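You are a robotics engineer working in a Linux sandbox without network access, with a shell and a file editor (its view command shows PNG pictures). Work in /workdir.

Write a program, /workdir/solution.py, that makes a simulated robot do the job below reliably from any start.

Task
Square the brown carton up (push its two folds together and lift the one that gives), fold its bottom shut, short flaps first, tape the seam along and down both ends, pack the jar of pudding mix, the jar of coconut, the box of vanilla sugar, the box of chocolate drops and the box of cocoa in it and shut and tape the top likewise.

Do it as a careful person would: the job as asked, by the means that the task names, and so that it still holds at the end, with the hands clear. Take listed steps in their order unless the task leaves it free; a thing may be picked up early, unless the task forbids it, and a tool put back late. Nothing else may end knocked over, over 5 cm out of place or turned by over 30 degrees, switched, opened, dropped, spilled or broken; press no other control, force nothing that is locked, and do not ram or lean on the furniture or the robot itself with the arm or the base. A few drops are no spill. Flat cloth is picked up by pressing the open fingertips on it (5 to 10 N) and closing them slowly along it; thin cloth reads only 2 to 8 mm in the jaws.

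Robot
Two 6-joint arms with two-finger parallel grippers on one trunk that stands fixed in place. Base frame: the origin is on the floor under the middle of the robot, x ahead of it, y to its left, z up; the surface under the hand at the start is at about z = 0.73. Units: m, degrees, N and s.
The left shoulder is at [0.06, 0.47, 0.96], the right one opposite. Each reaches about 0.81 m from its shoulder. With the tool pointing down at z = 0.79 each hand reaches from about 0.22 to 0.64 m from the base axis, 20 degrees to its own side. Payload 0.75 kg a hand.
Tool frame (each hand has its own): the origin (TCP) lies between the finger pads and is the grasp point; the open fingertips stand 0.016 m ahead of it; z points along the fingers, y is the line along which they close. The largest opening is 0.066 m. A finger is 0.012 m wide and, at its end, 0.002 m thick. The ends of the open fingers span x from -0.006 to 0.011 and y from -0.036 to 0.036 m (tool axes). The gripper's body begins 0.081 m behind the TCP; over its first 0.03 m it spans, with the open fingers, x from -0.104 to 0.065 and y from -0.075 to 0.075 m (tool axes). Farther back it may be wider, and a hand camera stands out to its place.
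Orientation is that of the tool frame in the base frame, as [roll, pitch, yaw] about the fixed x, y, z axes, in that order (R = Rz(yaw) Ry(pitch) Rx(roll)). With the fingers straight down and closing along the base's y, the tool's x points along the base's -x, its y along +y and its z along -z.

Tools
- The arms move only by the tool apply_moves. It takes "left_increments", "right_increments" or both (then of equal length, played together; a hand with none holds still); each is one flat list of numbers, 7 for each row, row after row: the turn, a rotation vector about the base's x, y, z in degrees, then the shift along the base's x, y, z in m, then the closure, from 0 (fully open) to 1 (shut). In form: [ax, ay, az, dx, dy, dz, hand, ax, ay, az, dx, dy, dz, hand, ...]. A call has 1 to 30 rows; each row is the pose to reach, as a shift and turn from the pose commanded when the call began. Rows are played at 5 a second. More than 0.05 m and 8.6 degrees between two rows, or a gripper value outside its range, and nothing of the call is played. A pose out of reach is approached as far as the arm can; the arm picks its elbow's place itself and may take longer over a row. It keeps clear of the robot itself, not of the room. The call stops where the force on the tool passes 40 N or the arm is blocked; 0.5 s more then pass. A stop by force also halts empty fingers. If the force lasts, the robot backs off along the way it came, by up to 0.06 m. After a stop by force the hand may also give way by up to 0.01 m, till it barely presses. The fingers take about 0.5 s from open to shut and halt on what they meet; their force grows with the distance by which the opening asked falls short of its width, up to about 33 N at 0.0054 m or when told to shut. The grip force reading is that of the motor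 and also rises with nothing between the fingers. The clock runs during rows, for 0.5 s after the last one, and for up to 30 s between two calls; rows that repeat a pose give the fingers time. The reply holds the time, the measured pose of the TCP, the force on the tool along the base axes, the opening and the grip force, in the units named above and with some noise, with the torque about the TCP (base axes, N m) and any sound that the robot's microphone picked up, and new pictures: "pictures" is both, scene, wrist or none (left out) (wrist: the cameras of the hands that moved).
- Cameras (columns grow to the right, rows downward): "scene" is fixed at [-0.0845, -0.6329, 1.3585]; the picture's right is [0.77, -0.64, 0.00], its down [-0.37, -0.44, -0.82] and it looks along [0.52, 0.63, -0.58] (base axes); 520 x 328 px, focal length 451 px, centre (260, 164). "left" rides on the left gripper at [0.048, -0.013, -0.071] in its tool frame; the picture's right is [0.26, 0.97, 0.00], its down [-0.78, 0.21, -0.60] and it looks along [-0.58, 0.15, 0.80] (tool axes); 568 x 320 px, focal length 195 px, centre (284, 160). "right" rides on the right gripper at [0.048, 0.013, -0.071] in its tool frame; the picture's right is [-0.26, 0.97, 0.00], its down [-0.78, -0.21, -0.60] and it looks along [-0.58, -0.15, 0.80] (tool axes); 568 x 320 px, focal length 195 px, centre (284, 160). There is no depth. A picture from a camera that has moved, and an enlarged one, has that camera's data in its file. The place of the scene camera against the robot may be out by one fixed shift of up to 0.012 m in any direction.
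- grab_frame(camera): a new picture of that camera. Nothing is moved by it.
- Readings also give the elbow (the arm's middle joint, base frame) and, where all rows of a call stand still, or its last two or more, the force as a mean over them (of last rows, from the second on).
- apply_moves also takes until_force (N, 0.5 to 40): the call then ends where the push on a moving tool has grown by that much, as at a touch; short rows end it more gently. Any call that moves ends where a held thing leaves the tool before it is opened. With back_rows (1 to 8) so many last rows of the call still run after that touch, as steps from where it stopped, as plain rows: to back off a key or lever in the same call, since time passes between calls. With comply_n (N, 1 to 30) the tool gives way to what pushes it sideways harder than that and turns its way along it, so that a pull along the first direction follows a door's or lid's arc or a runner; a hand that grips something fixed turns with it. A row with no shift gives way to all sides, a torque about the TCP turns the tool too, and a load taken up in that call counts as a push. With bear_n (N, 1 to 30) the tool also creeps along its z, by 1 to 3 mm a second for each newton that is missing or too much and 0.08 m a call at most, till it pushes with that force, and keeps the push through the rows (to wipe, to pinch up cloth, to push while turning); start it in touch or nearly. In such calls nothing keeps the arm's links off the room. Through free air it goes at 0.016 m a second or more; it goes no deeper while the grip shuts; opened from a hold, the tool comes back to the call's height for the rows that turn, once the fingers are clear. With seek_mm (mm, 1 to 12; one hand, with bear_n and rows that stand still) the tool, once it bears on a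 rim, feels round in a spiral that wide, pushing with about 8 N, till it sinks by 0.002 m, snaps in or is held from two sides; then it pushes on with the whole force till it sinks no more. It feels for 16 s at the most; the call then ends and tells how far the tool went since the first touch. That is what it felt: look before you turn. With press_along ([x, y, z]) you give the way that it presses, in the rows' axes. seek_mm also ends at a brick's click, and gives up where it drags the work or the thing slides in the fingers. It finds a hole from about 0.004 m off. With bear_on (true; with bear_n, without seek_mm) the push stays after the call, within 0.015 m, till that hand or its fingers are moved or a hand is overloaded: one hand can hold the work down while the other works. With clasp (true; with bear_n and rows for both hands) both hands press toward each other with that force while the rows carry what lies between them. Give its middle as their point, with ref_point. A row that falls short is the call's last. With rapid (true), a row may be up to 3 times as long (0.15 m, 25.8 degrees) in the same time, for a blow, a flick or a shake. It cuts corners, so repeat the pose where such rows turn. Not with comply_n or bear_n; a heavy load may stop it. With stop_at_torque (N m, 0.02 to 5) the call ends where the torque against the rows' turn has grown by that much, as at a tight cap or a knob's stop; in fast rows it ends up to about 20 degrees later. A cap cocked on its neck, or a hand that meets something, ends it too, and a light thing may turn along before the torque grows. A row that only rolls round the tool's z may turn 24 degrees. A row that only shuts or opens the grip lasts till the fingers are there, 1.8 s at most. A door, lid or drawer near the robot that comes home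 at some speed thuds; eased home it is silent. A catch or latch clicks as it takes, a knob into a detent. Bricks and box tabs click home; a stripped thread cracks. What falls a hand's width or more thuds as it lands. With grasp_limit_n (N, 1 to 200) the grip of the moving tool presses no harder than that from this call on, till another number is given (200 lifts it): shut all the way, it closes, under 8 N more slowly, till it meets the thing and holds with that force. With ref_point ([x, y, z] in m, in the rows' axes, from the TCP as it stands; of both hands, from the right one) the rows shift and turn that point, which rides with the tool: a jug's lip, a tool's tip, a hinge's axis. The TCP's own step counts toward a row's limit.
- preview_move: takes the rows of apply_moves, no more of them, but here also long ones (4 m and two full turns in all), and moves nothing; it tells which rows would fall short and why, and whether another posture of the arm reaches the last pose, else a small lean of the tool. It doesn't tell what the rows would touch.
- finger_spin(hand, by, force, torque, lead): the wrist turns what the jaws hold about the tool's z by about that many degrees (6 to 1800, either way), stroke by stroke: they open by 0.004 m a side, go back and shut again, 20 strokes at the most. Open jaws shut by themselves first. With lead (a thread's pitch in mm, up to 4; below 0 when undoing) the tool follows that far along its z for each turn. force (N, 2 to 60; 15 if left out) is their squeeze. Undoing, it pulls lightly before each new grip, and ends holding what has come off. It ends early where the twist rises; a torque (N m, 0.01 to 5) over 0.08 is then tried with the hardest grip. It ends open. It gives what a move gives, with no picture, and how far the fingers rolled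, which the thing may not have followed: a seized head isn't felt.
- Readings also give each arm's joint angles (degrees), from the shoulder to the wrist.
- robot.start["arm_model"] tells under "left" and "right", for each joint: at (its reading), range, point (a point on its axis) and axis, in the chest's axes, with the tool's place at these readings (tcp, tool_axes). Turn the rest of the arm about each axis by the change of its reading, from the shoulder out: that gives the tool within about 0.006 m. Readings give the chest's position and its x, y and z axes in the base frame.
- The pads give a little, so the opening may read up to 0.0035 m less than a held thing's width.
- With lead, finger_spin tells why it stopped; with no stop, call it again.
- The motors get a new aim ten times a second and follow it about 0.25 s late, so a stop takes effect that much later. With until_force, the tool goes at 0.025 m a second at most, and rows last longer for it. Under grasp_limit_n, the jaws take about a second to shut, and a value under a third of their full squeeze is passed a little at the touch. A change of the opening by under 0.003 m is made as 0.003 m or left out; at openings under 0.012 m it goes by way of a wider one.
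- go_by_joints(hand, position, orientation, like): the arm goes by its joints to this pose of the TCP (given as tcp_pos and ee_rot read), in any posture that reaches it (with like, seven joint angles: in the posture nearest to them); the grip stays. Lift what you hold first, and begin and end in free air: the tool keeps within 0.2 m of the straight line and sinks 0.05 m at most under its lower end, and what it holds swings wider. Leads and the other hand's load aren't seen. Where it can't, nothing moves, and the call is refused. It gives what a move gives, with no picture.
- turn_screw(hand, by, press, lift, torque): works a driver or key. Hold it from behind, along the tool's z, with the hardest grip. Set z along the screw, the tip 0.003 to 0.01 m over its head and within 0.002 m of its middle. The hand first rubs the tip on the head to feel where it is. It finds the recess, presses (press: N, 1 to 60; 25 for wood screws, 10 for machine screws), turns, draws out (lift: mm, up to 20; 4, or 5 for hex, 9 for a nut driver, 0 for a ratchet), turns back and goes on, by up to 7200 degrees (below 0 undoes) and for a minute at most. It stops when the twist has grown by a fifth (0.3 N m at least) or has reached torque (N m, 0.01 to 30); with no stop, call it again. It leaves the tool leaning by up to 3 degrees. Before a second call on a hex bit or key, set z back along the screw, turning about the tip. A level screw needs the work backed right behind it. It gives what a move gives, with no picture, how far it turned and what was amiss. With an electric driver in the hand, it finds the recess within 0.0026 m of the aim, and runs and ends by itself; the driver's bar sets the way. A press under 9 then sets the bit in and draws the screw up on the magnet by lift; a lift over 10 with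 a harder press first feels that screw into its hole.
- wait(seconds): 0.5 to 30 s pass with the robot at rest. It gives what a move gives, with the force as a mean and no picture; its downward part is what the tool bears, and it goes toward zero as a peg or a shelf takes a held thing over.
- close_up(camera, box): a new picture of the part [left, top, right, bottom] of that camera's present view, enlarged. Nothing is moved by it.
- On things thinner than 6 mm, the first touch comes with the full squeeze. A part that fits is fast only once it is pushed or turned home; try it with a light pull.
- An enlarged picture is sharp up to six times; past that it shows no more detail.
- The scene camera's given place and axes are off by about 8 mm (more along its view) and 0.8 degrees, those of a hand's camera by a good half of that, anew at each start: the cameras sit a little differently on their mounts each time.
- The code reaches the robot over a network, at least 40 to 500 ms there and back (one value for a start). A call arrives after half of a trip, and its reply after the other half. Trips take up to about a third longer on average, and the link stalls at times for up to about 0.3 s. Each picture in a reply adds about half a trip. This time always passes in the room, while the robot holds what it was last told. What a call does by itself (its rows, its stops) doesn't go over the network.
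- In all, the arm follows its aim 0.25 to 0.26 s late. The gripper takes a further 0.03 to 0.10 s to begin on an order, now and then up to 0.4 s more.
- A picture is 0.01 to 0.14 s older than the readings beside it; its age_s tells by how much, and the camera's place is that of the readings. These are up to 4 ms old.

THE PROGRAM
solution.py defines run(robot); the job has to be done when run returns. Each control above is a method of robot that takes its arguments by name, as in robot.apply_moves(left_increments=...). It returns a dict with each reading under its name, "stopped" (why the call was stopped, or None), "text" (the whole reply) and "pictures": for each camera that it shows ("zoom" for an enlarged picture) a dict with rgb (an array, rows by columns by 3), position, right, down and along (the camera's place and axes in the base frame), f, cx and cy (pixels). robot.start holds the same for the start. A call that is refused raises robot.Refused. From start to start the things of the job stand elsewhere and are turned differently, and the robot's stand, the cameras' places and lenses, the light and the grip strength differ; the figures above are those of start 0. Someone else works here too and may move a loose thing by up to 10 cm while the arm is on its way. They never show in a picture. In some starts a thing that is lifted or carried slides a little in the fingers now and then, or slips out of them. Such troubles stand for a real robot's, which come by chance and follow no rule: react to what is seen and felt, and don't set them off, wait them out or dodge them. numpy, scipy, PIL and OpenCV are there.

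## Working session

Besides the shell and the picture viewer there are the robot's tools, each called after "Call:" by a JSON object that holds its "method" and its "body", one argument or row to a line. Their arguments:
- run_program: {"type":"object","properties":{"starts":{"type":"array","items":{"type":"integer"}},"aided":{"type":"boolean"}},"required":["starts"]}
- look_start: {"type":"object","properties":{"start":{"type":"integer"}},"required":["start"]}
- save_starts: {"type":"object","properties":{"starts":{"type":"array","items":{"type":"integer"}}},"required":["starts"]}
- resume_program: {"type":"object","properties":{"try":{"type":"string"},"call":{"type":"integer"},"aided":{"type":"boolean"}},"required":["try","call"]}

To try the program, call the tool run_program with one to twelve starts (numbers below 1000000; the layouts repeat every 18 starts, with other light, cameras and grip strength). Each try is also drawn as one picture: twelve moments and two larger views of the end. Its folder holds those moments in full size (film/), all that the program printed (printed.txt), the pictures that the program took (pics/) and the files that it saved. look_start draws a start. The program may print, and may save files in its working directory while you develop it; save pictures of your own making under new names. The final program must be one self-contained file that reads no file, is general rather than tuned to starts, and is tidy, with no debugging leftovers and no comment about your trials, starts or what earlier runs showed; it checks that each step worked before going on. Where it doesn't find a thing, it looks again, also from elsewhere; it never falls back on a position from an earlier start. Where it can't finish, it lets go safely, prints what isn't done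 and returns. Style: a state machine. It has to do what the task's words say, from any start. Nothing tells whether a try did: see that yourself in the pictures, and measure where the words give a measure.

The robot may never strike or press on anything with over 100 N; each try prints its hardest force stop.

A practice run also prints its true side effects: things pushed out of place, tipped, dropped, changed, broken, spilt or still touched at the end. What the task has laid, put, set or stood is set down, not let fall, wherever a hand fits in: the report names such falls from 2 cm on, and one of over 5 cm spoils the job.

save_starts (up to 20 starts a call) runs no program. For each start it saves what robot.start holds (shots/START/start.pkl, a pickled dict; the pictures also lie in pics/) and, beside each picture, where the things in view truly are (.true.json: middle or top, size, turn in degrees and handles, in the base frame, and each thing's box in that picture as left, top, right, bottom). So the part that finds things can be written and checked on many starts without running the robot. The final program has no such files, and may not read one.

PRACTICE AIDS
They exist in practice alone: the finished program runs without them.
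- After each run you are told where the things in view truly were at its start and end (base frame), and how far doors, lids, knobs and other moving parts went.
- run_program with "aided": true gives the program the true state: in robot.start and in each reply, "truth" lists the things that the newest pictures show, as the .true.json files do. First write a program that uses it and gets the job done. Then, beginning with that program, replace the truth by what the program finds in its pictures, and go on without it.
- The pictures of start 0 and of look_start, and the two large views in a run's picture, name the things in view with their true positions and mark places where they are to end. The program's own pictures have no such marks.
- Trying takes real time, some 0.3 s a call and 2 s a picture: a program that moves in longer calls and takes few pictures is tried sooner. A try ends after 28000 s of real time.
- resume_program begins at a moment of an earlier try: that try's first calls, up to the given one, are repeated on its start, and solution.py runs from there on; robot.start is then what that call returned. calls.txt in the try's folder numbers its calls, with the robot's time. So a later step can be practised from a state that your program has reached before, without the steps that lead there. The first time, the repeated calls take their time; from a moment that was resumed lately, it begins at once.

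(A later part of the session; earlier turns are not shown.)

```bash
cd /workdir && cat src/d_job.py | head -620
```

```text
# ---------------------------------------------------------------- the job

WORK_AREA = (0.1, 0.85, -0.85, 0.75)
ATTEMPTS = 4
AFTER_TROUBLE = {'pry': 'judge_opening', 'squeeze': 'judge_opening'}


class Grasp(NamedTuple):
    """A way to take a thing: the hand's goal in the thing's frame, and how askew the hand comes at it."""
    hand: str
    goal: Goal
    askew: np.ndarray = np.eye(3)
    cost: float = 0

    def holding(self, p, R, back=0., width=None):
        """The hand's goal when it holds the thing at that pose, or is drawn back from it."""
        axes = R @ self.goal.R
        return Goal(p + R @ self.goal.p - axes[:, 2] * back, axes, self.goal.width if width is None else width)

    def taking(self, place, back=0., width=None):
        pivot, R = self.goal.p + self.goal.R @ FINGERTIP / 2, Rz(place[2])
        return self.holding(on_table(*place[:2]) + R @ (pivot - self.askew @ pivot), R @ self.askew, back, width)


GUN_GRASP = Grasp(RIGHT, Goal(np.array([-0.047, -0.0176, 0.024]), Ry(-53) @ DOWN @ Rz(180), 0.05))
ROLLER, ROLLER_RADIUS = np.array([0.141, -0.05, 0.029]), 0.0125


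class Roller:
    """Guides the tape gun by its roller: x along the carton's seam, z up from its top."""

    def __init__(self, rig, carton):
        self.rig, self.axes, self.origin = rig, carton.axes, carton.at(0, 0, carton.hinge + CARD / 2)
        self.trim = np.zeros(3)
        rig.arm[RIGHT].lever = (ROLLER - GUN_GRASP.goal.p) @ GUN_GRASP.goal.R

    def at(self):
        p, R = self.rig.pose(RIGHT)
        return (p + R @ self.rig.arm[RIGHT].lever - self.origin) @ self.axes

    def goal(self, x, z, pitch, push=(0, 0)):
        gun = self.axes @ Rz(180) @ Ry(pitch) @ Rx(90)
        point = self.origin + self.axes @ (self.trim + [x, 0, z])
        return GUN_GRASP.holding(point - gun @ ROLLER, gun, width=0)._replace(push=self.axes @ [push[0], 0, push[1]])

    def to(self, x, z, pitch, push=(0, 0)):
        """Moves, learns how far the arm trails where it doesn't press, and tells what was heard."""
        self.rig.heard = ''
        self.rig.go({RIGHT: self.goal(x, z, pitch, push)}, step=0.01, spin=3)
        self.trim += 0.6 * np.clip([x, 0, z] - self.at(), -0.01, 0.01) * np.equal([push[0], 0, push[1]], 0)
        note('roll', [x, z], pitch, self.at(), self.trim, np.round(push, 1), self.rig.opening(RIGHT), self.rig.heard, look=False)
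        return self.rig.heard

    def lay(self, inward, level, stations, pitch, force, brace=None):
        """Presses the roller on a face that lies at about `level`, and rolls it through stations."""
        def to(level, station, force):
            self.to(*((level, station) if inward[0] else (station, level)), pitch, inward * force)
            return self.at()[0 if inward[0] else 2]

        for _ in range(5):
            level, was = to(level, stations[0], 3), level
            if abs(level - was) < 0.0012:
                break
        if brace:
            brace(force * 0.7)
        for station in stations:
            to(level + inward.sum() * 0.003, station, force)
        if brace:
            brace(0)


class Job:
    """The state machine. Each state is a method that returns the name of the next one."""

    def __init__(self, robot):
        self.rig = Rig(robot)
        self.sight = Sight(self.rig)
        self.goods, self.gun = goods(), tape_gun()
        self.carton = None
        self.holding = {}
        self.troubles = {}
        self.state = 'survey'

    def run(self):
        while self.state:
            self.step()

    def step(self):
        try:
            self.state = getattr(self, self.state)()
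        except Trouble as trouble:
            print(f'{self.state}: {trouble}')
            state, self.state = self.state, AFTER_TROUBLE.get(self.state, self.state)
            self.count(state)
            self.withdraw()

    def count(self, name, most=ATTEMPTS):
        self.troubles[name] = self.troubles.get(name, 0) + 1
        if self.troubles[name] > most:
            self.state = None

    def withdraw(self):
        """Gets both hands clear after trouble."""
        rig = self.rig
        for hand in HANDS:
            try:
                arm = rig.arm[hand]
                arm.adopt(rig.reading) if norm(rig.pose(hand)[0] - arm.p) > 0.03 else None
                if hand not in self.holding and 0.0015 < rig.opening(hand) < 0.01:
                    rig.grip(hand, 0.04)
                if rig.room(hand, arm.q) < 0.04:
                    rig.go(rig.by(hand, -arm.R[:, 2] * 0.02), step=0.01)
                    rig.go(rig.by(hand, Z * 0.07 - arm.R[:, 2] * 0.04), step=0.015)
                rig.anchor(hand)
            except Trouble as trouble:
                print(f'withdrawing: {trouble}')

    # ------------------------------------------------------------ finding things

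    def survey(self):
        """Finds everything on the table, and how far the arms and cameras are out."""
        rig, sight = self.rig, self.sight
        rig.obstacles = {'table top': standing_box(0.5, 0, 0, 0.5, 1, 0.09),
                         'leaflet': standing_box(0.8, -0.25, 0, 0.22, 0.4, 0.27),
                         'wall': standing_box(0.3, -1, 0, 1, 0.27, 1)}
        for hand in HANDS:
            rig.anchor(hand)
        rig.travel({LEFT: gaze(LEFT, on_table(0.45, 0.3), -10, 65, 0.4),
                    RIGHT: gaze(RIGHT, on_table(0.45, -0.42), 10, 65, 0.4)})
        views = sight.look('scene', *HANDS)
        flat = lying_carton()
        place, = Chart(views, 'brown', 0.005, (0.1, 0.75, -0.7, 0.3)).matches([np.vstack(flat)], range(-48, 49, 4))
        rim = np.array([[x, y, 0.005] for x in np.linspace(-0.125, 0.125, 4) for y in np.linspace(-0.26, 0.11, 5)
                        if abs(x) > 0.12 or abs(y + 0.075) > 0.18])
        extra = {RIGHT: [(0.5, -0.58, -10)], LEFT: [(0.52, 0.08, -45), (0.45, 0.5, 5)]}
        for hand in (RIGHT, LEFT):
            goals = sight.telling_goals(hand, placed([rim], *place[:3])[0], 6)
            for goal in goals + [gaze(hand, on_table(x, y), azimuth, 60, 0.33) for x, y, azimuth in extra[hand]]:
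                rig.travel({hand: goal})
                views += sight.look(hand)
        self.carton = Carton('lying', [*sight.calibrate(views, flat, place), 2])
        self.find_things(views)
        self.choose_places()
        return 'clear'

    def find_things(self, views):
        x, y = self.carton.origin[:2]
        options = [thing.candidates(views, (0.15, 0.8, y - 0.05, 0.65), 4 if thing.colour == 'yellow' else 1)
                   for thing in self.goods]
        apart = [fits for fits in itertools.product(*options)
                 if all(norm(a.x[:2] - b.x[:2]) > 0.04 for a, b in itertools.combinations(fits, 2))]
        if not apart:
            raise Trouble('the goods cannot be told apart')
        fits = max(apart, key=lambda fits: sum(found.quality for found in fits))
        fits += (self.gun.candidates(views, (0.15, 0.8, -0.9, y - 0.2), 3)[0],)
        for thing, found in zip(self.goods + [self.gun], fits):
            if found.quality < 0.3:
                raise Trouble(f'the {thing.name} is not to be seen')
            thing.place = found.x
        foot = leaflet().candidates(views, (x + 0.17, 0.95, y - 0.6, y + 0.4), 5)[0].x
        leaning = Rz(foot[2]) @ Ry(LEAFLET_LEAN)
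        self.rig.obstacles = {
            'leaflet': Box(on_table(*foot[:2]) + leaning @ [0.05, 0, 0.15], leaning, np.array([0.05, 0.215, 0.16])),
            'wall': standing_box(0.3, self.gun.place[1] - 0.47, 0, 1, 0.3, 1), 'carton': self.carton.box(),
            **{thing.name: thing.box() for thing in self.goods + [self.gun]}}
        self.bare = Chart(views, 'bare', 0, WORK_AREA)

    def choose_places(self):
        """Where the carton is opened, where it is shut and taped, and where it is packed."""
        bare, behind = self.bare, [self.rig.obstacles['leaflet']]
        ahead, rows = bare.xy[0, :, 0], np.median(bare.share[np.abs(bare.xy[:, 0, 1] + 0.2) < 0.4], axis=0)
        self.edge = ahead[(ahead < 0.34) & (rows < 0.4)].max(initial=0.12)
        y = max(-0.15, self.gun.place[1] + 0.4)

        def free(x, balls):
            return x < 0.405 or box_gap(np.array(balls) + [x, y, TABLE, 0], behind) > 0.015

        far = np.arange(np.clip(self.edge + 0.16, 0.43, 0.47), 0.37, -0.01)
        x = next(x for x in far if free(x, [[0.125, v, 0.005, 0] for v in np.arange(-0.26, 0.12, 0.04)]))
        self.opening_place = np.array([x, y, 0])
        y = min(y, -0.13)
        far = np.arange(np.clip(self.edge + 0.135, 0.41, 0.455), 0.37, -0.01)
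        x = next(x for x in far if free(x, [[0.135, 0.01, 0.01, 0], [0.17, -0.1, 0.16, 0.055]]))
        self.folding_place, self.work_place = np.array([x, y, 105]), np.array([x, y, 150])
        x = np.clip(self.edge + 0.13, 0.37, 0.45)
        self.packing_place = np.array([x, SHOULDER[LEFT][1] - np.sqrt(0.54 ** 2 - (x - SHOULDER[LEFT][0]) ** 2), 140])

    def viewpoint(self, hand, target, distance, other, swing=0, dips=(50, 38, 62, 28, 74)):
        """A goal in free air from which a hand's camera sees a target."""
        for more, aside, dip in itertools.product((0, 0.06, 0.12, 0.2), (0, 20, -20, 40, -40), dips):
            goal = gaze(hand, target, heading(target - SHOULDER[hand]) + swing + aside, dip, distance + more)
            q = joints_for(hand, goal.p, goal.R)
            if easy(q) and q[2] > 40 and self.rig.room(hand, q, other) > 0.04:
                return goal
        raise Trouble(f'the {hand} hand finds no place to look from')

    def inspect(self, spread=1):
        """Measures the carton with all three cameras, from other places if need be."""
        rig, carton, views = self.rig, self.carton, []
        for distance, swing in ((0.3, 0), (0.38, 25), (0.34, -25)):
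            box, goals, other = carton.box(), {}, None
            for hand in HANDS:
                goals[hand] = self.viewpoint(hand, box.centre, distance + box.half[2] / 2, other, swing)
                other = rig.arm[hand].balls(joints_for(hand, *goals[hand][:2]), OPEN)
            rig.travel(goals)
            views += self.sight.look('scene', *HANDS)
            if carton.measure(views, spread):
                rig.obstacles['carton'] = carton.box()
                return carton
        raise Trouble('the carton cannot be made out')

    def sees(self, thing, views, reach=0.16):
        """Looks for a thing where it was, then round about."""
        found = thing.fit(views, thing.place)
        if found.quality < 0.6:
            others = [other.place[:2] for other in self.goods if other is not thing and other.place is not None]
            fits = [each for each in thing.candidates(views, around(thing.place, reach + thing.size[0] / 2), 3)
                    if all(norm(each.x[:2] - place) > 0.035 for place in others)]
            found = max(fits + [found], key=lambda each: each.quality)
        if found.quality > 0.5:
            turned = wrap(found.x[2] - thing.place[2], len(thing.yaws) * thing.yaws.step) if thing.turns else 0
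            thing.place = np.r_[found.x[:2], thing.place[2] + turned]
            self.rig.obstacles[thing.name] = thing.box()
        return found.quality > 0.5

    def search(self, thing, hand):
        """Looks for a thing from farther off and from other sides."""
        rig, views = self.rig, self.sight.look('scene')
        for swing in (0, 35, -35):
            other = rig.arm[OTHER[hand]].balls(rig.arm[OTHER[hand]].q)
            rig.travel({hand: self.viewpoint(hand, on_table(*thing.place[:2]), 0.3, other, swing, (65, 50, 40))})
            views += self.sight.look(hand)
            if len(views) > 2 and self.sees(thing, views, 0.25):
                return
        raise Trouble(f'the {thing.name} is not to be seen')

    # ------------------------------------------------------------ handling the goods

    def grasps(self, thing, hand, leans=(0, 12, -12, 25, -25, 38, -38), skews=(0, 12, -12, 24, -24), tilts=(0,)):
        """The ways in which a hand can take one of the goods, the best first."""
        length, width, height = thing.size
        lines = itertools.product((0, 180), skews, tilts) if thing.turns else [(a, 0, 0) for a in range(0, 360, 20)]
        middle, found = Z * (height - (0.02 if height < 0.05 else 0.024)), []
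        for (line, skew, tilt), lean in itertools.product(lines, leans):
            R, opening = Rz(line) @ Ry(lean) @ DOWN, min(OPEN, width + 0.022 + (abs(skew) + abs(tilt)) / 2000)
            grasp = Grasp(hand, tips(middle + R[:, 2] * abs(lean) / 6000, R, opening), Rz(skew) @ Rx(tilt))
            path = [grasp.taking(thing.place, back) for back in (0.07, 0.03, 0)]
            room, spare = self.rig.rate(hand, path + [shifted(path[-1], Z * 0.07)], ignore=[thing.name])
            if room > 0.002 and spare > 8:
                q = joints_for(hand, *path[-1][:2])
                cost = (abs(lean) + abs(skew) * 1.5 + abs(tilt) * 2 + abs(q[5]) / 8 + abs(q[3]) / 4
                        + max(0, 25 - spare) * 2 + max(0, 0.014 - room) * 4000 + max(0, 20 - q[4]))
                found.append(grasp._replace(cost=cost))
        return sorted(found, key=lambda grasp: grasp.cost)

    def pick(self, thing, choose):
        """Takes a thing by the first grasp that choose() gives, after a last look from just over it."""
        rig = self.rig
        for _ in range(4):
            grasp, was = first(choose(), f'the {thing.name} cannot be grasped'), thing.place
            hand = grasp.hand
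            rig.travel({hand: grasp.taking(was, 0.07, OPEN)}, settle=1)
            if not self.sees(thing, self.sight.look(hand)):
                self.search(thing, hand)
            elif norm(thing.place[:2] - was[:2]) < 0.012 and abs(thing.place[2] - was[2]) < 10:
                break
        else:
            raise Trouble(f'the {thing.name} does not stay where it is')
        rig.go({hand: grasp.taking(thing.place, 0.035)}, step=0.015, settle=1)
        rig.go({hand: grasp.taking(thing.place)}, step=0.012)
        if norm(rig.pose(hand)[0] - rig.arm[hand].p) > 0.012 or abs(rig.grip(hand, 0) - thing.waist) > 0.009:
            rig.grip(hand, OPEN)
            raise Trouble(f'the {thing.name} is not in the fingers')
        note('grip', rig.opening(hand))
        del rig.obstacles[thing.name]
        rig.arm[hand].load = moved(thing.balls, -grasp.goal.p @ grasp.goal.R, grasp.goal.R.T)
        self.holding[hand] = thing
        rig.go(rig.by(hand, Z * 0.07), step=0.015)
        self.check_hold(hand)
        return grasp

    def check_hold(self, hand):
        if self.rig.opening(hand) < 0.015:
            raise Trouble(f'the {self.holding[hand].name} has slipped from the fingers')

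    def let_go(self, hand, width):
        self.rig.grip(hand, width)
        self.rig.arm[hand].load, self.rig.arm[hand].lever = np.zeros((0, 4)), np.zeros(3)
        return self.holding.pop(hand)

    def in_the_way(self, thing):
        x, y = thing.place[:2]
        return y < self.packing_place[1] + 0.23 or norm(thing.place[:2] - SHOULDER[LEFT][:2]) > 0.56
< truncated lines 294-336 >
...al.width)
        rig.obstacles[thing.name] = thing.box()
        rig.go({hand: away}, step=0.02)
        return 'clear'

    def stand_by(self, hand):
        """Takes a hand back to its own side."""
        p = SHOULDER[hand] + [0.28, 0.03 * MIRROR[hand], 0.03]
        if norm(self.rig.arm[hand].p - p) > 0.16:
            self.rig.travel({hand: Goal(p, tool(0, 80))})

    # ------------------------------------------------------------ squaring the carton up

    def position(self):
        """Slides the flat carton, under two fingertips, to where both hands have room."""
        rig, carton = self.rig, self.inspect()
        error = self.opening_place - carton.numbers[:3]
        if norm(error[:2]) < 0.015 and abs(error[2]) < 5:
            return 'pry'
        self.count('slide')
        self.stand_by(LEFT)

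        def press(part, height, force=0):
            x, y, yaw = carton.numbers[:3] + error * [min(1, part * 1.3), min(1, part * 1.3), part]
            return {RIGHT: tips(on_table(x, y) + Rz(yaw) @ [0, -0.09, height], Rz(yaw) @ DOWN, OPEN, -Z * force)}

        rig.travel(press(0, 0.04), settle=1)
        rig.go(press(0, 0.012), press(0, 0.005, 7), step=0.008)
        rig.go(*[press(part, 0.005, 7) for part in (0.25, 0.5, 0.75, 1)], step=0.012, spin=3)
        rig.go(press(1, 0.02), press(1, 0.07))
        carton.numbers[:3] = self.opening_place
        rig.obstacles['carton'] = carton.box()
        return 'position'

    def pry(self):
        """One fingertip pins the lower layer by the strip of flap that it shows; another lifts the right fold."""
        rig, carton = self.rig, self.carton
        at, v = carton.at, carton.axes[:, 1]
        lifting = frame(v * cos(52) - Z * sin(52), v)

        def pin(x, z, force=0):
            return {LEFT: tips(at(x, -0.005, z) + pinning[:, 0] * 0.005, pinning, 0, -Z * force)}

        def wedge(y, z):
            return {RIGHT: finger(at(-0.11, y, z), lifting)}

        def lift(angle, under=0.018):
            return wedge(-0.11 - WIDTH * cos(angle) + under, WIDTH * sin(angle) - 0.008)

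        for dip, lean, most in ((48, 6, 47), (52, 7, 46), (56, 8, 44)):
            pinning = Rz(22) @ frame(-v * cos(dip) - Z * sin(dip), v) @ Ry(-lean)
            if rig.rate(LEFT, [pin(-0.134, z)[LEFT] for z in (0.05, 0)])[1] > 10:
                break
        rig.travel({**pin(-0.134, 0.05), **wedge(-0.277, 0.05)})
        rig.go({**pin(-0.134, 0.012), **wedge(-0.277, 0.012)}, settle=1)
        rig.go({**pin(-0.134, -0.003), **wedge(-0.277, -0.002)}, step=0.005)
        table, ground = rig.tip(LEFT)[2] - TABLE, (rig.tip(RIGHT) - lifting[:, 1] * OPEN / 2)[2] - TABLE
        rig.go(pin(-0.133, table + 0.011), pin(-0.13, table + 0.006), step=0.004, settle=3)
        note('over', (rig.tip(LEFT) - pinning[:, 0] * 0.005 - carton.origin) @ carton.axes - Z * table, ground, look=False)
        rig.go(pin(-0.1205, table + 0.006), step=0.004)
        rig.go(pin(-0.121, table + 0.003, 20), rows=3)
        note('pin', (rig.tip(LEFT) - pinning[:, 0] * 0.005 - carton.origin) @ carton.axes - Z * table)
        if rig.tip(LEFT)[2] < TABLE + table + 0.006:
            rig.go(wedge(-0.252, ground), lift(10, 0.012), lift(20), lift(30), lift(40), lift(most, 0.014), step=0.006)
            note('lifted')
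            rig.wait(4)
            rig.go(lift(40, 0.01), lift(30, 0), lift(22, -0.025), step=0.01)
        rig.go(wedge(-0.29, 0.1), step=0.02)
        rig.go(pin(-0.128, 0.012), pin(-0.14, 0.06), step=0.012)
        carton.numbers[3] = 12
        rig.obstacles['carton'] = carton.box()
        return 'judge_opening'

    def judge_opening(self):
        opened = self.inspect(15).numbers[3]
        following = 'position' if opened < 7 else 'squeeze' if opened < 86 else 'stand'
        self.count('to ' + following)
        return following if self.state else None

    def squeeze(self):
        """Pushes the two folds together, on past square, and holds them there, since they spring back."""
        rig, carton = self.rig, self.carton
        opened, v = carton.numbers[3], carton.axes[:, 1]

        def stop(y, z):
            return {LEFT: tips(carton.at(0, y, z), frame(-v * cos(52) - Z * sin(52), v))}

        def astride(angle, inward=0., lower=0.):
            y = -0.11 - WIDTH * cos(angle) - CARD * sin(angle) + 0.02 / np.tan(np.radians(max(angle, 72)))
            return {RIGHT: finger(carton.at(0, y + inward, WIDTH * sin(angle) - 0.013 - lower),
                                  frame(v * cos(72) - Z * sin(72), v))}

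        def both(angle):
            return {**stop(*np.array([0.111, -0.003]) + np.multiply([0.06, 0.04], np.interp(angle, [92, 110], [0, 1]))),
                    **astride(angle, np.interp(angle, [15, 30, 90, 110], [0.005, 0.012, 0.006, 0]),
                              np.interp(angle, [60, 90], [0, 0.014]))}

        rig.travel({**stop(0.13, 0.06), **astride(opened, -0.022, -0.06)}, settle=1)
        rig.go({**stop(0.125, 0.002), **astride(opened, -0.022)}, step=0.015)
        rig.go(both(opened), step=0.006)
        rig.go(*map(both, np.arange(opened + 3, 122, 3)))
        for angle in range(123, 140, 3):
            if rig.tip(RIGHT)[2] < TABLE + 0.121 or norm(rig.reading['right_wrist_force']) > 32:
                break
            rig.go(both(angle))
        rig.wait(24)
        rig.go(*[astride(angle, 0, 0.005) for angle in range(131, 85, -4)], astride(80, 0, -0.01), astride(78, 0, -0.05))
        carton.numbers[3] = 91
        rig.obstacles['carton'] = carton.box()
        return 'judge_opening'

    def stand(self):
        """Takes the carton by its upper bottom flap and stands it bottom up."""
        rig, carton = self.rig, self.carton
        self.stand_by(LEFT)
        crease = np.array([-0.0505, -WIDTH * cos(carton.numbers[3]), 0.1555])
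        middle, place = np.array([0, crease[1] / 2, 0.0785]), self.folding_place

        def carry(tilt, width=0., back=0., lift=0.012):
            axes = Rz(carton.yaw + (place[2] - 90 - carton.yaw) * tilt / 90) @ Ry(tilt)
            flap, start = Ry(np.interp(tilt, [0, 30, 60, 90], [18, 0, 0, bend])), carton.at(*middle)
            centre = start + (on_table(*place[:2]) - start) * tilt / 90
            centre[2] = TABLE + 0.1255 * sin(tilt) + 0.0785 * cos(tilt) + lift
            R = flap @ frame(Rz(azimuth) @ X, side)
            return tips(centre + axes @ (crease - middle + flap @ [-0.04, 0, 0] - R[:, 2] * back), axes @ R, width)

        plans = []
        for azimuth, side, bend in itertools.product((0, 15, 30), (-Z, Z), (0, -6, -12)):
            reach = [carry(0, 0.045, 0.055, 0.03), carry(0, 0.045, 0.055, 0), carry(0, 0.045, 0, 0)]
            swing = [carry(tilt) for tilt in range(5, 91, 5)]
            away = carry(90, 0.04, 0.045, 0)
            room, spare = rig.rate(RIGHT, reach + swing + [away], ignore=['carton'])
            plans.append((min(room, 0.015) * 1000 + min(spare, 20) - azimuth / 10 + bend / 3, reach, swing, away))
        merit, reach, swing, away = max(plans, key=lambda plan: plan[0])
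        note('merits', np.round([plan[0] for plan in plans]), look=False)
        rig.travel({RIGHT: reach[0]})
        rig.go({RIGHT: reach[1]}, settle=1)
        rig.go({RIGHT: reach[2]}, step=0.015)
        note('pinch', rig.grip(RIGHT, 0))
        rig.go(*[{RIGHT: goal} for goal in swing])
        note('hanging')
        rig.go(rig.by(RIGHT, -Z * 0.014), step=0.005)
        rig.grip(RIGHT, 0.04)
        rig.go({RIGHT: away}, step=0.015)
        self.carton = Carton('bottom up', [*place, 0, 0, 0, 0, 0])
        rig.obstacles['carton'] = self.carton.box()
        return 'fold_shorts'

    # ------------------------------------------------------------ shutting an end

    def shift(self, place):
        """Takes the standing carton to a place by one of its long flaps; False if it is there already."""
        rig, carton = self.rig, self.inspect([3, 5, 5, 5, 5])
        error = place - carton.numbers[:3]
        if norm(error[:2]) < 0.018 and abs(error[2]) < 6:
            return False
        self.count(f'shift {carton.rest}', 8)

        def carry(part, lift, width=0., back=0.):
            there = Carton(carton.rest, [*(carton.numbers[:3] + error * part), *carton.numbers[3:]])
            R = there.axes @ Ry(lean) @ Rz(roll) @ DOWN
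            return tips(there.on_flap(out, 0, 0.04) + Z * lift - R[:, 2] * back, R, width)

        plans = []
        for hand, out, roll, lean in itertools.product(HANDS, (Y, -Y), (0, 180), (0, 15, -15, 30, -30)):
            path = ([carry(0, 0, 0.05, 0.055), carry(0, 0, 0.05)] + [carry(part, 0.006) for part in np.linspace(0, 1, 6)]
                    + [carry(1, -0.002), carry(1, 0, 0.045, 0.055)])
            room, spare = rig.rate(hand, path, ignore=['carton'])
            plans.append((min(room, 0.02) * 1000 + min(spare, 25) - abs(lean) / 5, hand, path))
        merit, hand, path = max(plans, key=lambda plan: plan[0])
        note('merits', np.round([plan[0] for plan in plans]), look=False)
        self.stand_by(OTHER[hand])
        rig.travel({hand: path[0]}, settle=1)
        rig.go({hand: path[1]}, step=0.015)
        note('pinch', rig.grip(hand, 0))
        rig.go(*[{hand: goal} for goal in path[2:-1]], step=0.012, spin=4)
        rig.grip(hand, 0.045)
        rig.go({hand: path[-1]}, step=0.02)
        carton.numbers[:3] = place
        rig.obstacles['carton'] = carton.box()
        return True

    def fold_shorts(self):
        """Creases both short flaps well past level, so that they spring back to just over it."""
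        if self.shift(self.folding_place):
            return 'fold_shorts'
        rig, carton = self.rig, self.carton
        most = 130 if carton.rest == 'bottom up' else 112

        def press(angle, force=0, rise=0.):
            goals = {}
            for hand, out, roll in ((LEFT, X, -45), (RIGHT, -X, 45)):
                R = tool(heading(carton.axes @ -out), np.interp(angle, [0, 130], [50, 65]), roll)
                goals[hand] = tips(carton.on_flap(out, angle, 0.052, 0.004) + Z * rise, R, 0,
                                   -force * carton.flap_axes(out, angle)[1])
            return goals

        rig.travel(press(-28, 0, 0.05))
        rig.go(press(-28), settle=1)
        rig.go(*[press(angle, np.interp(angle, [0, 25], [0, 5])) for angle in np.linspace(-20, most, 19)])
        note('creased')
        rig.wait(12)
        rig.go(*[press(angle) for angle in (most - 10, 100, 85, 70, 55)], press(40, 0, 0.04))
        note('rest')
        carton.numbers[4:6] = most * 0.6
        return 'fold_longs'

    def fold_longs(self):
        """The right hand keeps both short flaps down till the first long flap lies over them."""
        if self.shift(self.work_place):
            return 'fold_longs'
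        rig, carton = self.rig, self.carton
        t, n, _ = carton.axes.T
        rest = 78 if carton.rest == 'bottom up' else 68
        depth = (LENGTH / 2 - FLAP * sin(rest) - 0.0308) / FINGER_TAPER

        def between(angle, width=None, rise=0., force=0):
            """The right fingers wedged between the edges of the short flaps."""
            wedged = 2 * (LENGTH / 2 - FLAP * sin(angle) - FINGER_TAPER * depth + 0.0022)
            point = carton.at(0, 0.042, carton.hinge - CARD + FLAP * cos(angle) - depth + rise)
            return {RIGHT: tips(point, carton.axes @ Rz(87) @ DOWN, width or wedged, -Z * force)}

        def far(angle, width=OPEN, against=0, force=8):
            """One left finger on the far flap; when that is down, the other one lies against the wall."""
            push = n * against - carton.flap_axes(-Y, angle)[1] * force * np.interp(angle, [0, 40], [0, 1])
            point = carton.on_flap(-Y, angle, np.interp(angle, [50, 90], [0.057, 0.047]), 0.004) + t * 0.04
            return {LEFT: finger(point, tool(carton.yaw + 145, 46, -28), width, push)}

        def near(angle, force=7):
            push = -carton.flap_axes(Y, angle)[1] * force * np.interp(angle, [0, 40], [0, 1])
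            return {RIGHT: tips(carton.on_flap(Y, angle, 0.058, 0.004) + t * 0.025, tool(carton.yaw - 90, 50), 0, push)}

        rig.travel({**between(rest, 0.04, 0.085), **far(-28)})
        rig.go(between(rest, 0.04, 0.025), settle=1)
        rig.go(between(rest, 0.04), step=0.01, settle=1)
        rig.go(between(rest), rows=3)
        rig.go(*[between(angle, force=3) for angle in range(rest + 3, 94, 3)])
        note('down', rig.opening(RIGHT))
        rig.go(*[far(angle) for angle in range(-18, 100, 8)], far(98), far(98, 0.056))
        note('far', rig.opening(LEFT))
        self.check_flat(LEFT, rig.tip(LEFT) - rig.arm[LEFT].R[:, 1] * 0.028)
        rig.go(between(92, 0.04), between(92, 0.04, 0.11))
        rig.travel(near(-30))
        rig.go(*[{**near(angle), **far(98, 0.056, 5 * cos(angle) * np.clip(angle / 30, 0, 1))} for angle in range(-14, 99, 7)])
        note('near')
        self.check_flat(RIGHT, rig.tip(RIGHT))
        rig.wait(10)
        rig.go(*[{**near(angle, 0), **far(angle, force=0)} for angle in (95, 80, 65, 50, 30)], step=0.012)
        rig.go({**rig.by(LEFT, Z * 0.07), **rig.by(RIGHT, Z * 0.07)})
        carton.numbers[4:] = 88, 88, 53, 53
        rig.obstacles['carton'] = carton.box()
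        return 'fetch_gun'

    def check_flat(self, hand, fingertip):
        note('flat', fingertip[2] - TABLE - self.carton.hinge, look=False)
        if fingertip[2] > TABLE + self.carton.hinge + 0.018:
            raise Trouble(f'the flap under the {hand} hand does not go down')

    # ------------------------------------------------------------ taping

    def gun_grasps(self, place, slack):
        """Ways to come at the tape gun's handle, turned by up to `slack`, the best first."""
        found = []
        for skew, tilt in itertools.product(np.linspace(-slack, slack, 7), (6, 11, 16)):
            grasp = GUN_GRASP._replace(askew=Rz(skew) @ Ry(tilt))
            down = grasp.taking(place)
            path = [grasp.taking(place, back) for back in (0.07, 0.05, 0.025)] + [shifted(down, Z * z) for z in (0, 0.03, 0.06, 0.09)]
            room, spare = self.rig.rate(RIGHT, path, ignore=[self.gun.name])
            if room > 0 and spare > 3:
                found.append(grasp._replace(cost=abs(skew) / 2 + tilt / 3 - min(spare, 16)))
        return sorted(found, key=lambda grasp: grasp.cost)

    def fetch_gun(self):
        self.inspect([3, 1, 1, 8, 8])
        self.pick(self.gun, lambda: self.gun_grasps(self.gun.place, 12))
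        return 'hold_shut'

    def hold_shut(self):
        """The left fingertips press both long flaps down, at the near end of the seam."""
        rig, carton = self.rig, self.carton

        def astride(height, width, force=0):
            return {LEFT: tips(carton.at(0.085, 0, carton.hinge + height), tool(carton.yaw + 180, 42), width, -Z * force)}

        rig.travel({**astride(0.08, OPEN), RIGHT: Roller(rig, carton).goal(-0.15, 0.075, 70)})
```

```bash
cd /workdir && sed -n 290,340p src/d_job.py; echo ......; sed -n 612,690p src/d_job.py
```

```text
    def in_the_way(self, thing):
        x, y = thing.place[:2]
        return y < self.packing_place[1] + 0.23 or norm(thing.place[:2] - SHOULDER[LEFT][:2]) > 0.56

    def free_spots(self, thing, hand):
        """Bare spots for a thing: out of the way, or, from the right hand, within the left one's reach."""
        others = [box for name, box in self.rig.obstacles.items() if name != thing.name]
        spots = []
        for x, y in itertools.product(np.arange(self.edge + 0.05, 0.6, 0.02), np.arange(-0.1, 0.68, 0.02)):
            reach = norm([x, y] - SHOULDER[LEFT][:2])
            suits = (0.27 < reach < 0.52 and y > self.packing_place[1] + 0.26) if hand == LEFT else (
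                reach < 0.64 and norm([x, y] - SHOULDER[RIGHT][:2]) < 0.66)
            if suits:
                gap = box_gap(np.array([[x, y, TABLE + 0.01, 0.04]]), others)
                if gap > 0.01 and (hand == RIGHT or self.bare.around(x, y, 0.045).mean() > 0.8):
                    spots.append((y * 0.3 + abs(reach - 0.42) * 0.5 + max(0, 0.045 - gap) * 8, x, y))
        return [spot[1:] for spot in sorted(spots)]

    def clear(self):
        """Puts one of the goods aside that stand where the carton is to be worked on."""
        rig = self.rig
        waiting = [thing for thing in self.goods if thing.place is not None and self.in_the_way(thing)]
        if not waiting:
            return 'position'
        waiting.sort(key=lambda thing: norm(thing.place[:2] - SHOULDER[LEFT][:2]))
        for tilts, hand, thing in itertools.product(((0,), (10, -10, 20, -20)), HANDS, waiting):
            if self.grasps(thing, hand, tilts=tilts):
                break
        self.stand_by(OTHER[hand])
        grasp = self.pick(thing, lambda: self.grasps(thing, hand, tilts=tilts))
        held_yaw = heading(rig.arm[hand].R @ grasp.goal.R.T @ X)
        for (x, y), more in itertools.product(self.free_spots(thing, hand), (0, 30, -30, 60, -60)):
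            yaw = held_yaw + heading([x, y] - SHOULDER[hand][:2]) - heading(rig.arm[hand].p - SHOULDER[hand]) + more
            down = grasp.holding(on_table(x, y), Rz(yaw), width=0)
            away = grasp.holding(on_table(x, y), Rz(yaw), 0.07)
            room, spare = rig.rate(hand, [shifted(down, Z * 0.06), shifted(down, Z * 0.015)._replace(width=OPEN), away])
            if room > 0.012 and spare > 12:
                break
        else:
            raise Trouble(f'there is no room for the {thing.name}')
        rig.travel({hand: shifted(down, Z * 0.06)}, settle=1)
        self.check_hold(hand)
        rig.go({hand: shifted(down, Z * 0.01)}, step=0.015)
        rig.go({hand: shifted(down, -Z * 0.002)}, step=0.006)
        thing.place = np.array([x, y, yaw])
        self.let_go(hand, grasp.goal.width)
        rig.obstacles[thing.name] = thing.box()
        rig.go({hand: away}, step=0.02)
        return 'clear'

......

    def hold_shut(self):
        """The left fingertips press both long flaps down, at the near end of the seam."""
        rig, carton = self.rig, self.carton

        def astride(height, width, force=0):
            return {LEFT: tips(carton.at(0.085, 0, carton.hinge + height), tool(carton.yaw + 180, 42), width, -Z * force)}

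        rig.travel({**astride(0.08, OPEN), RIGHT: Roller(rig, carton).goal(-0.15, 0.075, 70)})
        rig.go(astride(0.048, OPEN), settle=1)
        rig.go(astride(0.028, 0.06, 3), astride(0.014, 0.04, 8), astride(0.002, 0.028, 16), step=0.006)
        note('held')
        self.check_flat(LEFT, rig.tip(LEFT))
        return 'tape'

    def tape(self):
        """One strip: up the far wall, along the seam and down the near wall, where the blade cuts it."""
        rig, carton = self.rig, self.carton
        roller, t, end = Roller(rig, carton), carton.axes[:, 0], LENGTH / 2 + CARD + ROLLER_RADIUS

        def brace(force):
            rig.go({LEFT: Goal(push=-t * force - Z * 16)})

        def aside(height, force=0):
            return {LEFT: tips(carton.at(0.02, -0.052, carton.hinge + height), tool(carton.yaw + 125, 34, -20), 0, -Z * force)}

        roller.to(-end - 0.02, 0.03, 70)
        roller.to(-end - 0.015, -0.055, 70)
        roller.to(-end - 0.008, -0.055, 70)
        roller.lay(np.array([1, 0]), -end, np.arange(-0.055, 0, 0.01), 70, 6.5, brace)
        roller.to(-end - 0.006, 0, 70)
        roller.to(-end - 0.003, 0.026, 70)
        roller.to(-0.105, 0.022, 70)
        roller.lay(np.array([0, -1]), ROLLER_RADIUS, np.arange(-0.105, -0.02, 0.012), 70, 8)
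        note('begun')
        rig.go(rig.by(LEFT, Z * 0.03), rig.by(LEFT, Z * 0.08 + t * 0.05 - carton.axes[:, 1] * 0.08), step=0.015)
        roller.lay(np.array([0, -1]), roller.at()[2], np.arange(-0.012, 0.11, 0.012), 65, 8)
        rig.travel(aside(0.04))
        rig.go(aside(0.01), aside(0.002, 16), step=0.008)
        note('aside')
        roller.to(0.112, 0.024, 60)
        roller.to(end + 0.01, 0.02, 30)
        roller.to(end + 0.008, -0.006, 30)
        roller.lay(np.array([-1, 0]), end, np.arange(-0.006, -0.06, -0.01), 30, 7)
        note('down')
        for pitch in (38, 46, 54):
            roller.to(roller.at()[0], -0.058, pitch, np.array([-4, 0]))
        roller.to(end + 0.025, -0.05, 45)
        roller.to(end + 0.03, 0.08, 45)
        rig.go(rig.by(LEFT, Z * 0.06))
        note('taped')
        return 'stow_gun'

    def stow_gun(self):
        rig, plans = self.rig, []
        for skew in range(-18, 19, 3):
            place = self.gun.place + [0, 0, skew]
            down = GUN_GRASP.holding(on_table(*place[:2]), Rz(place[2]), width=0)
            away = GUN_GRASP.holding(on_table(*place[:2]), Rz(place[2]), 0.07)
            spare = rig.rate(RIGHT, [shifted(down, Z * z) for z in (0.08, 0.05, 0.025, 0)] + [away])[1]
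            plans.append((min(spare, 16) - abs(skew) / 3, place, down, away))
        _, place, down, away = max(plans, key=lambda plan: plan[0])
        rig.travel({RIGHT: shifted(down, Z * 0.08)}, settle=1)
        rig.go({RIGHT: shifted(down, Z * 0.015)}, step=0.015)
        rig.go({RIGHT: shifted(down, -Z * 0.002)}, step=0.006)
        self.let_go(RIGHT, 0.05)
        self.gun.place = place
        rig.obstacles[self.gun.name] = self.gun.box()
        rig.go({RIGHT: away}, step=0.02)
        self.inspect([3, 1, 1, 8, 8])
        return None


def first(options, complaint):
    if not options:
        raise Trouble(complaint)
    return options[0]
```

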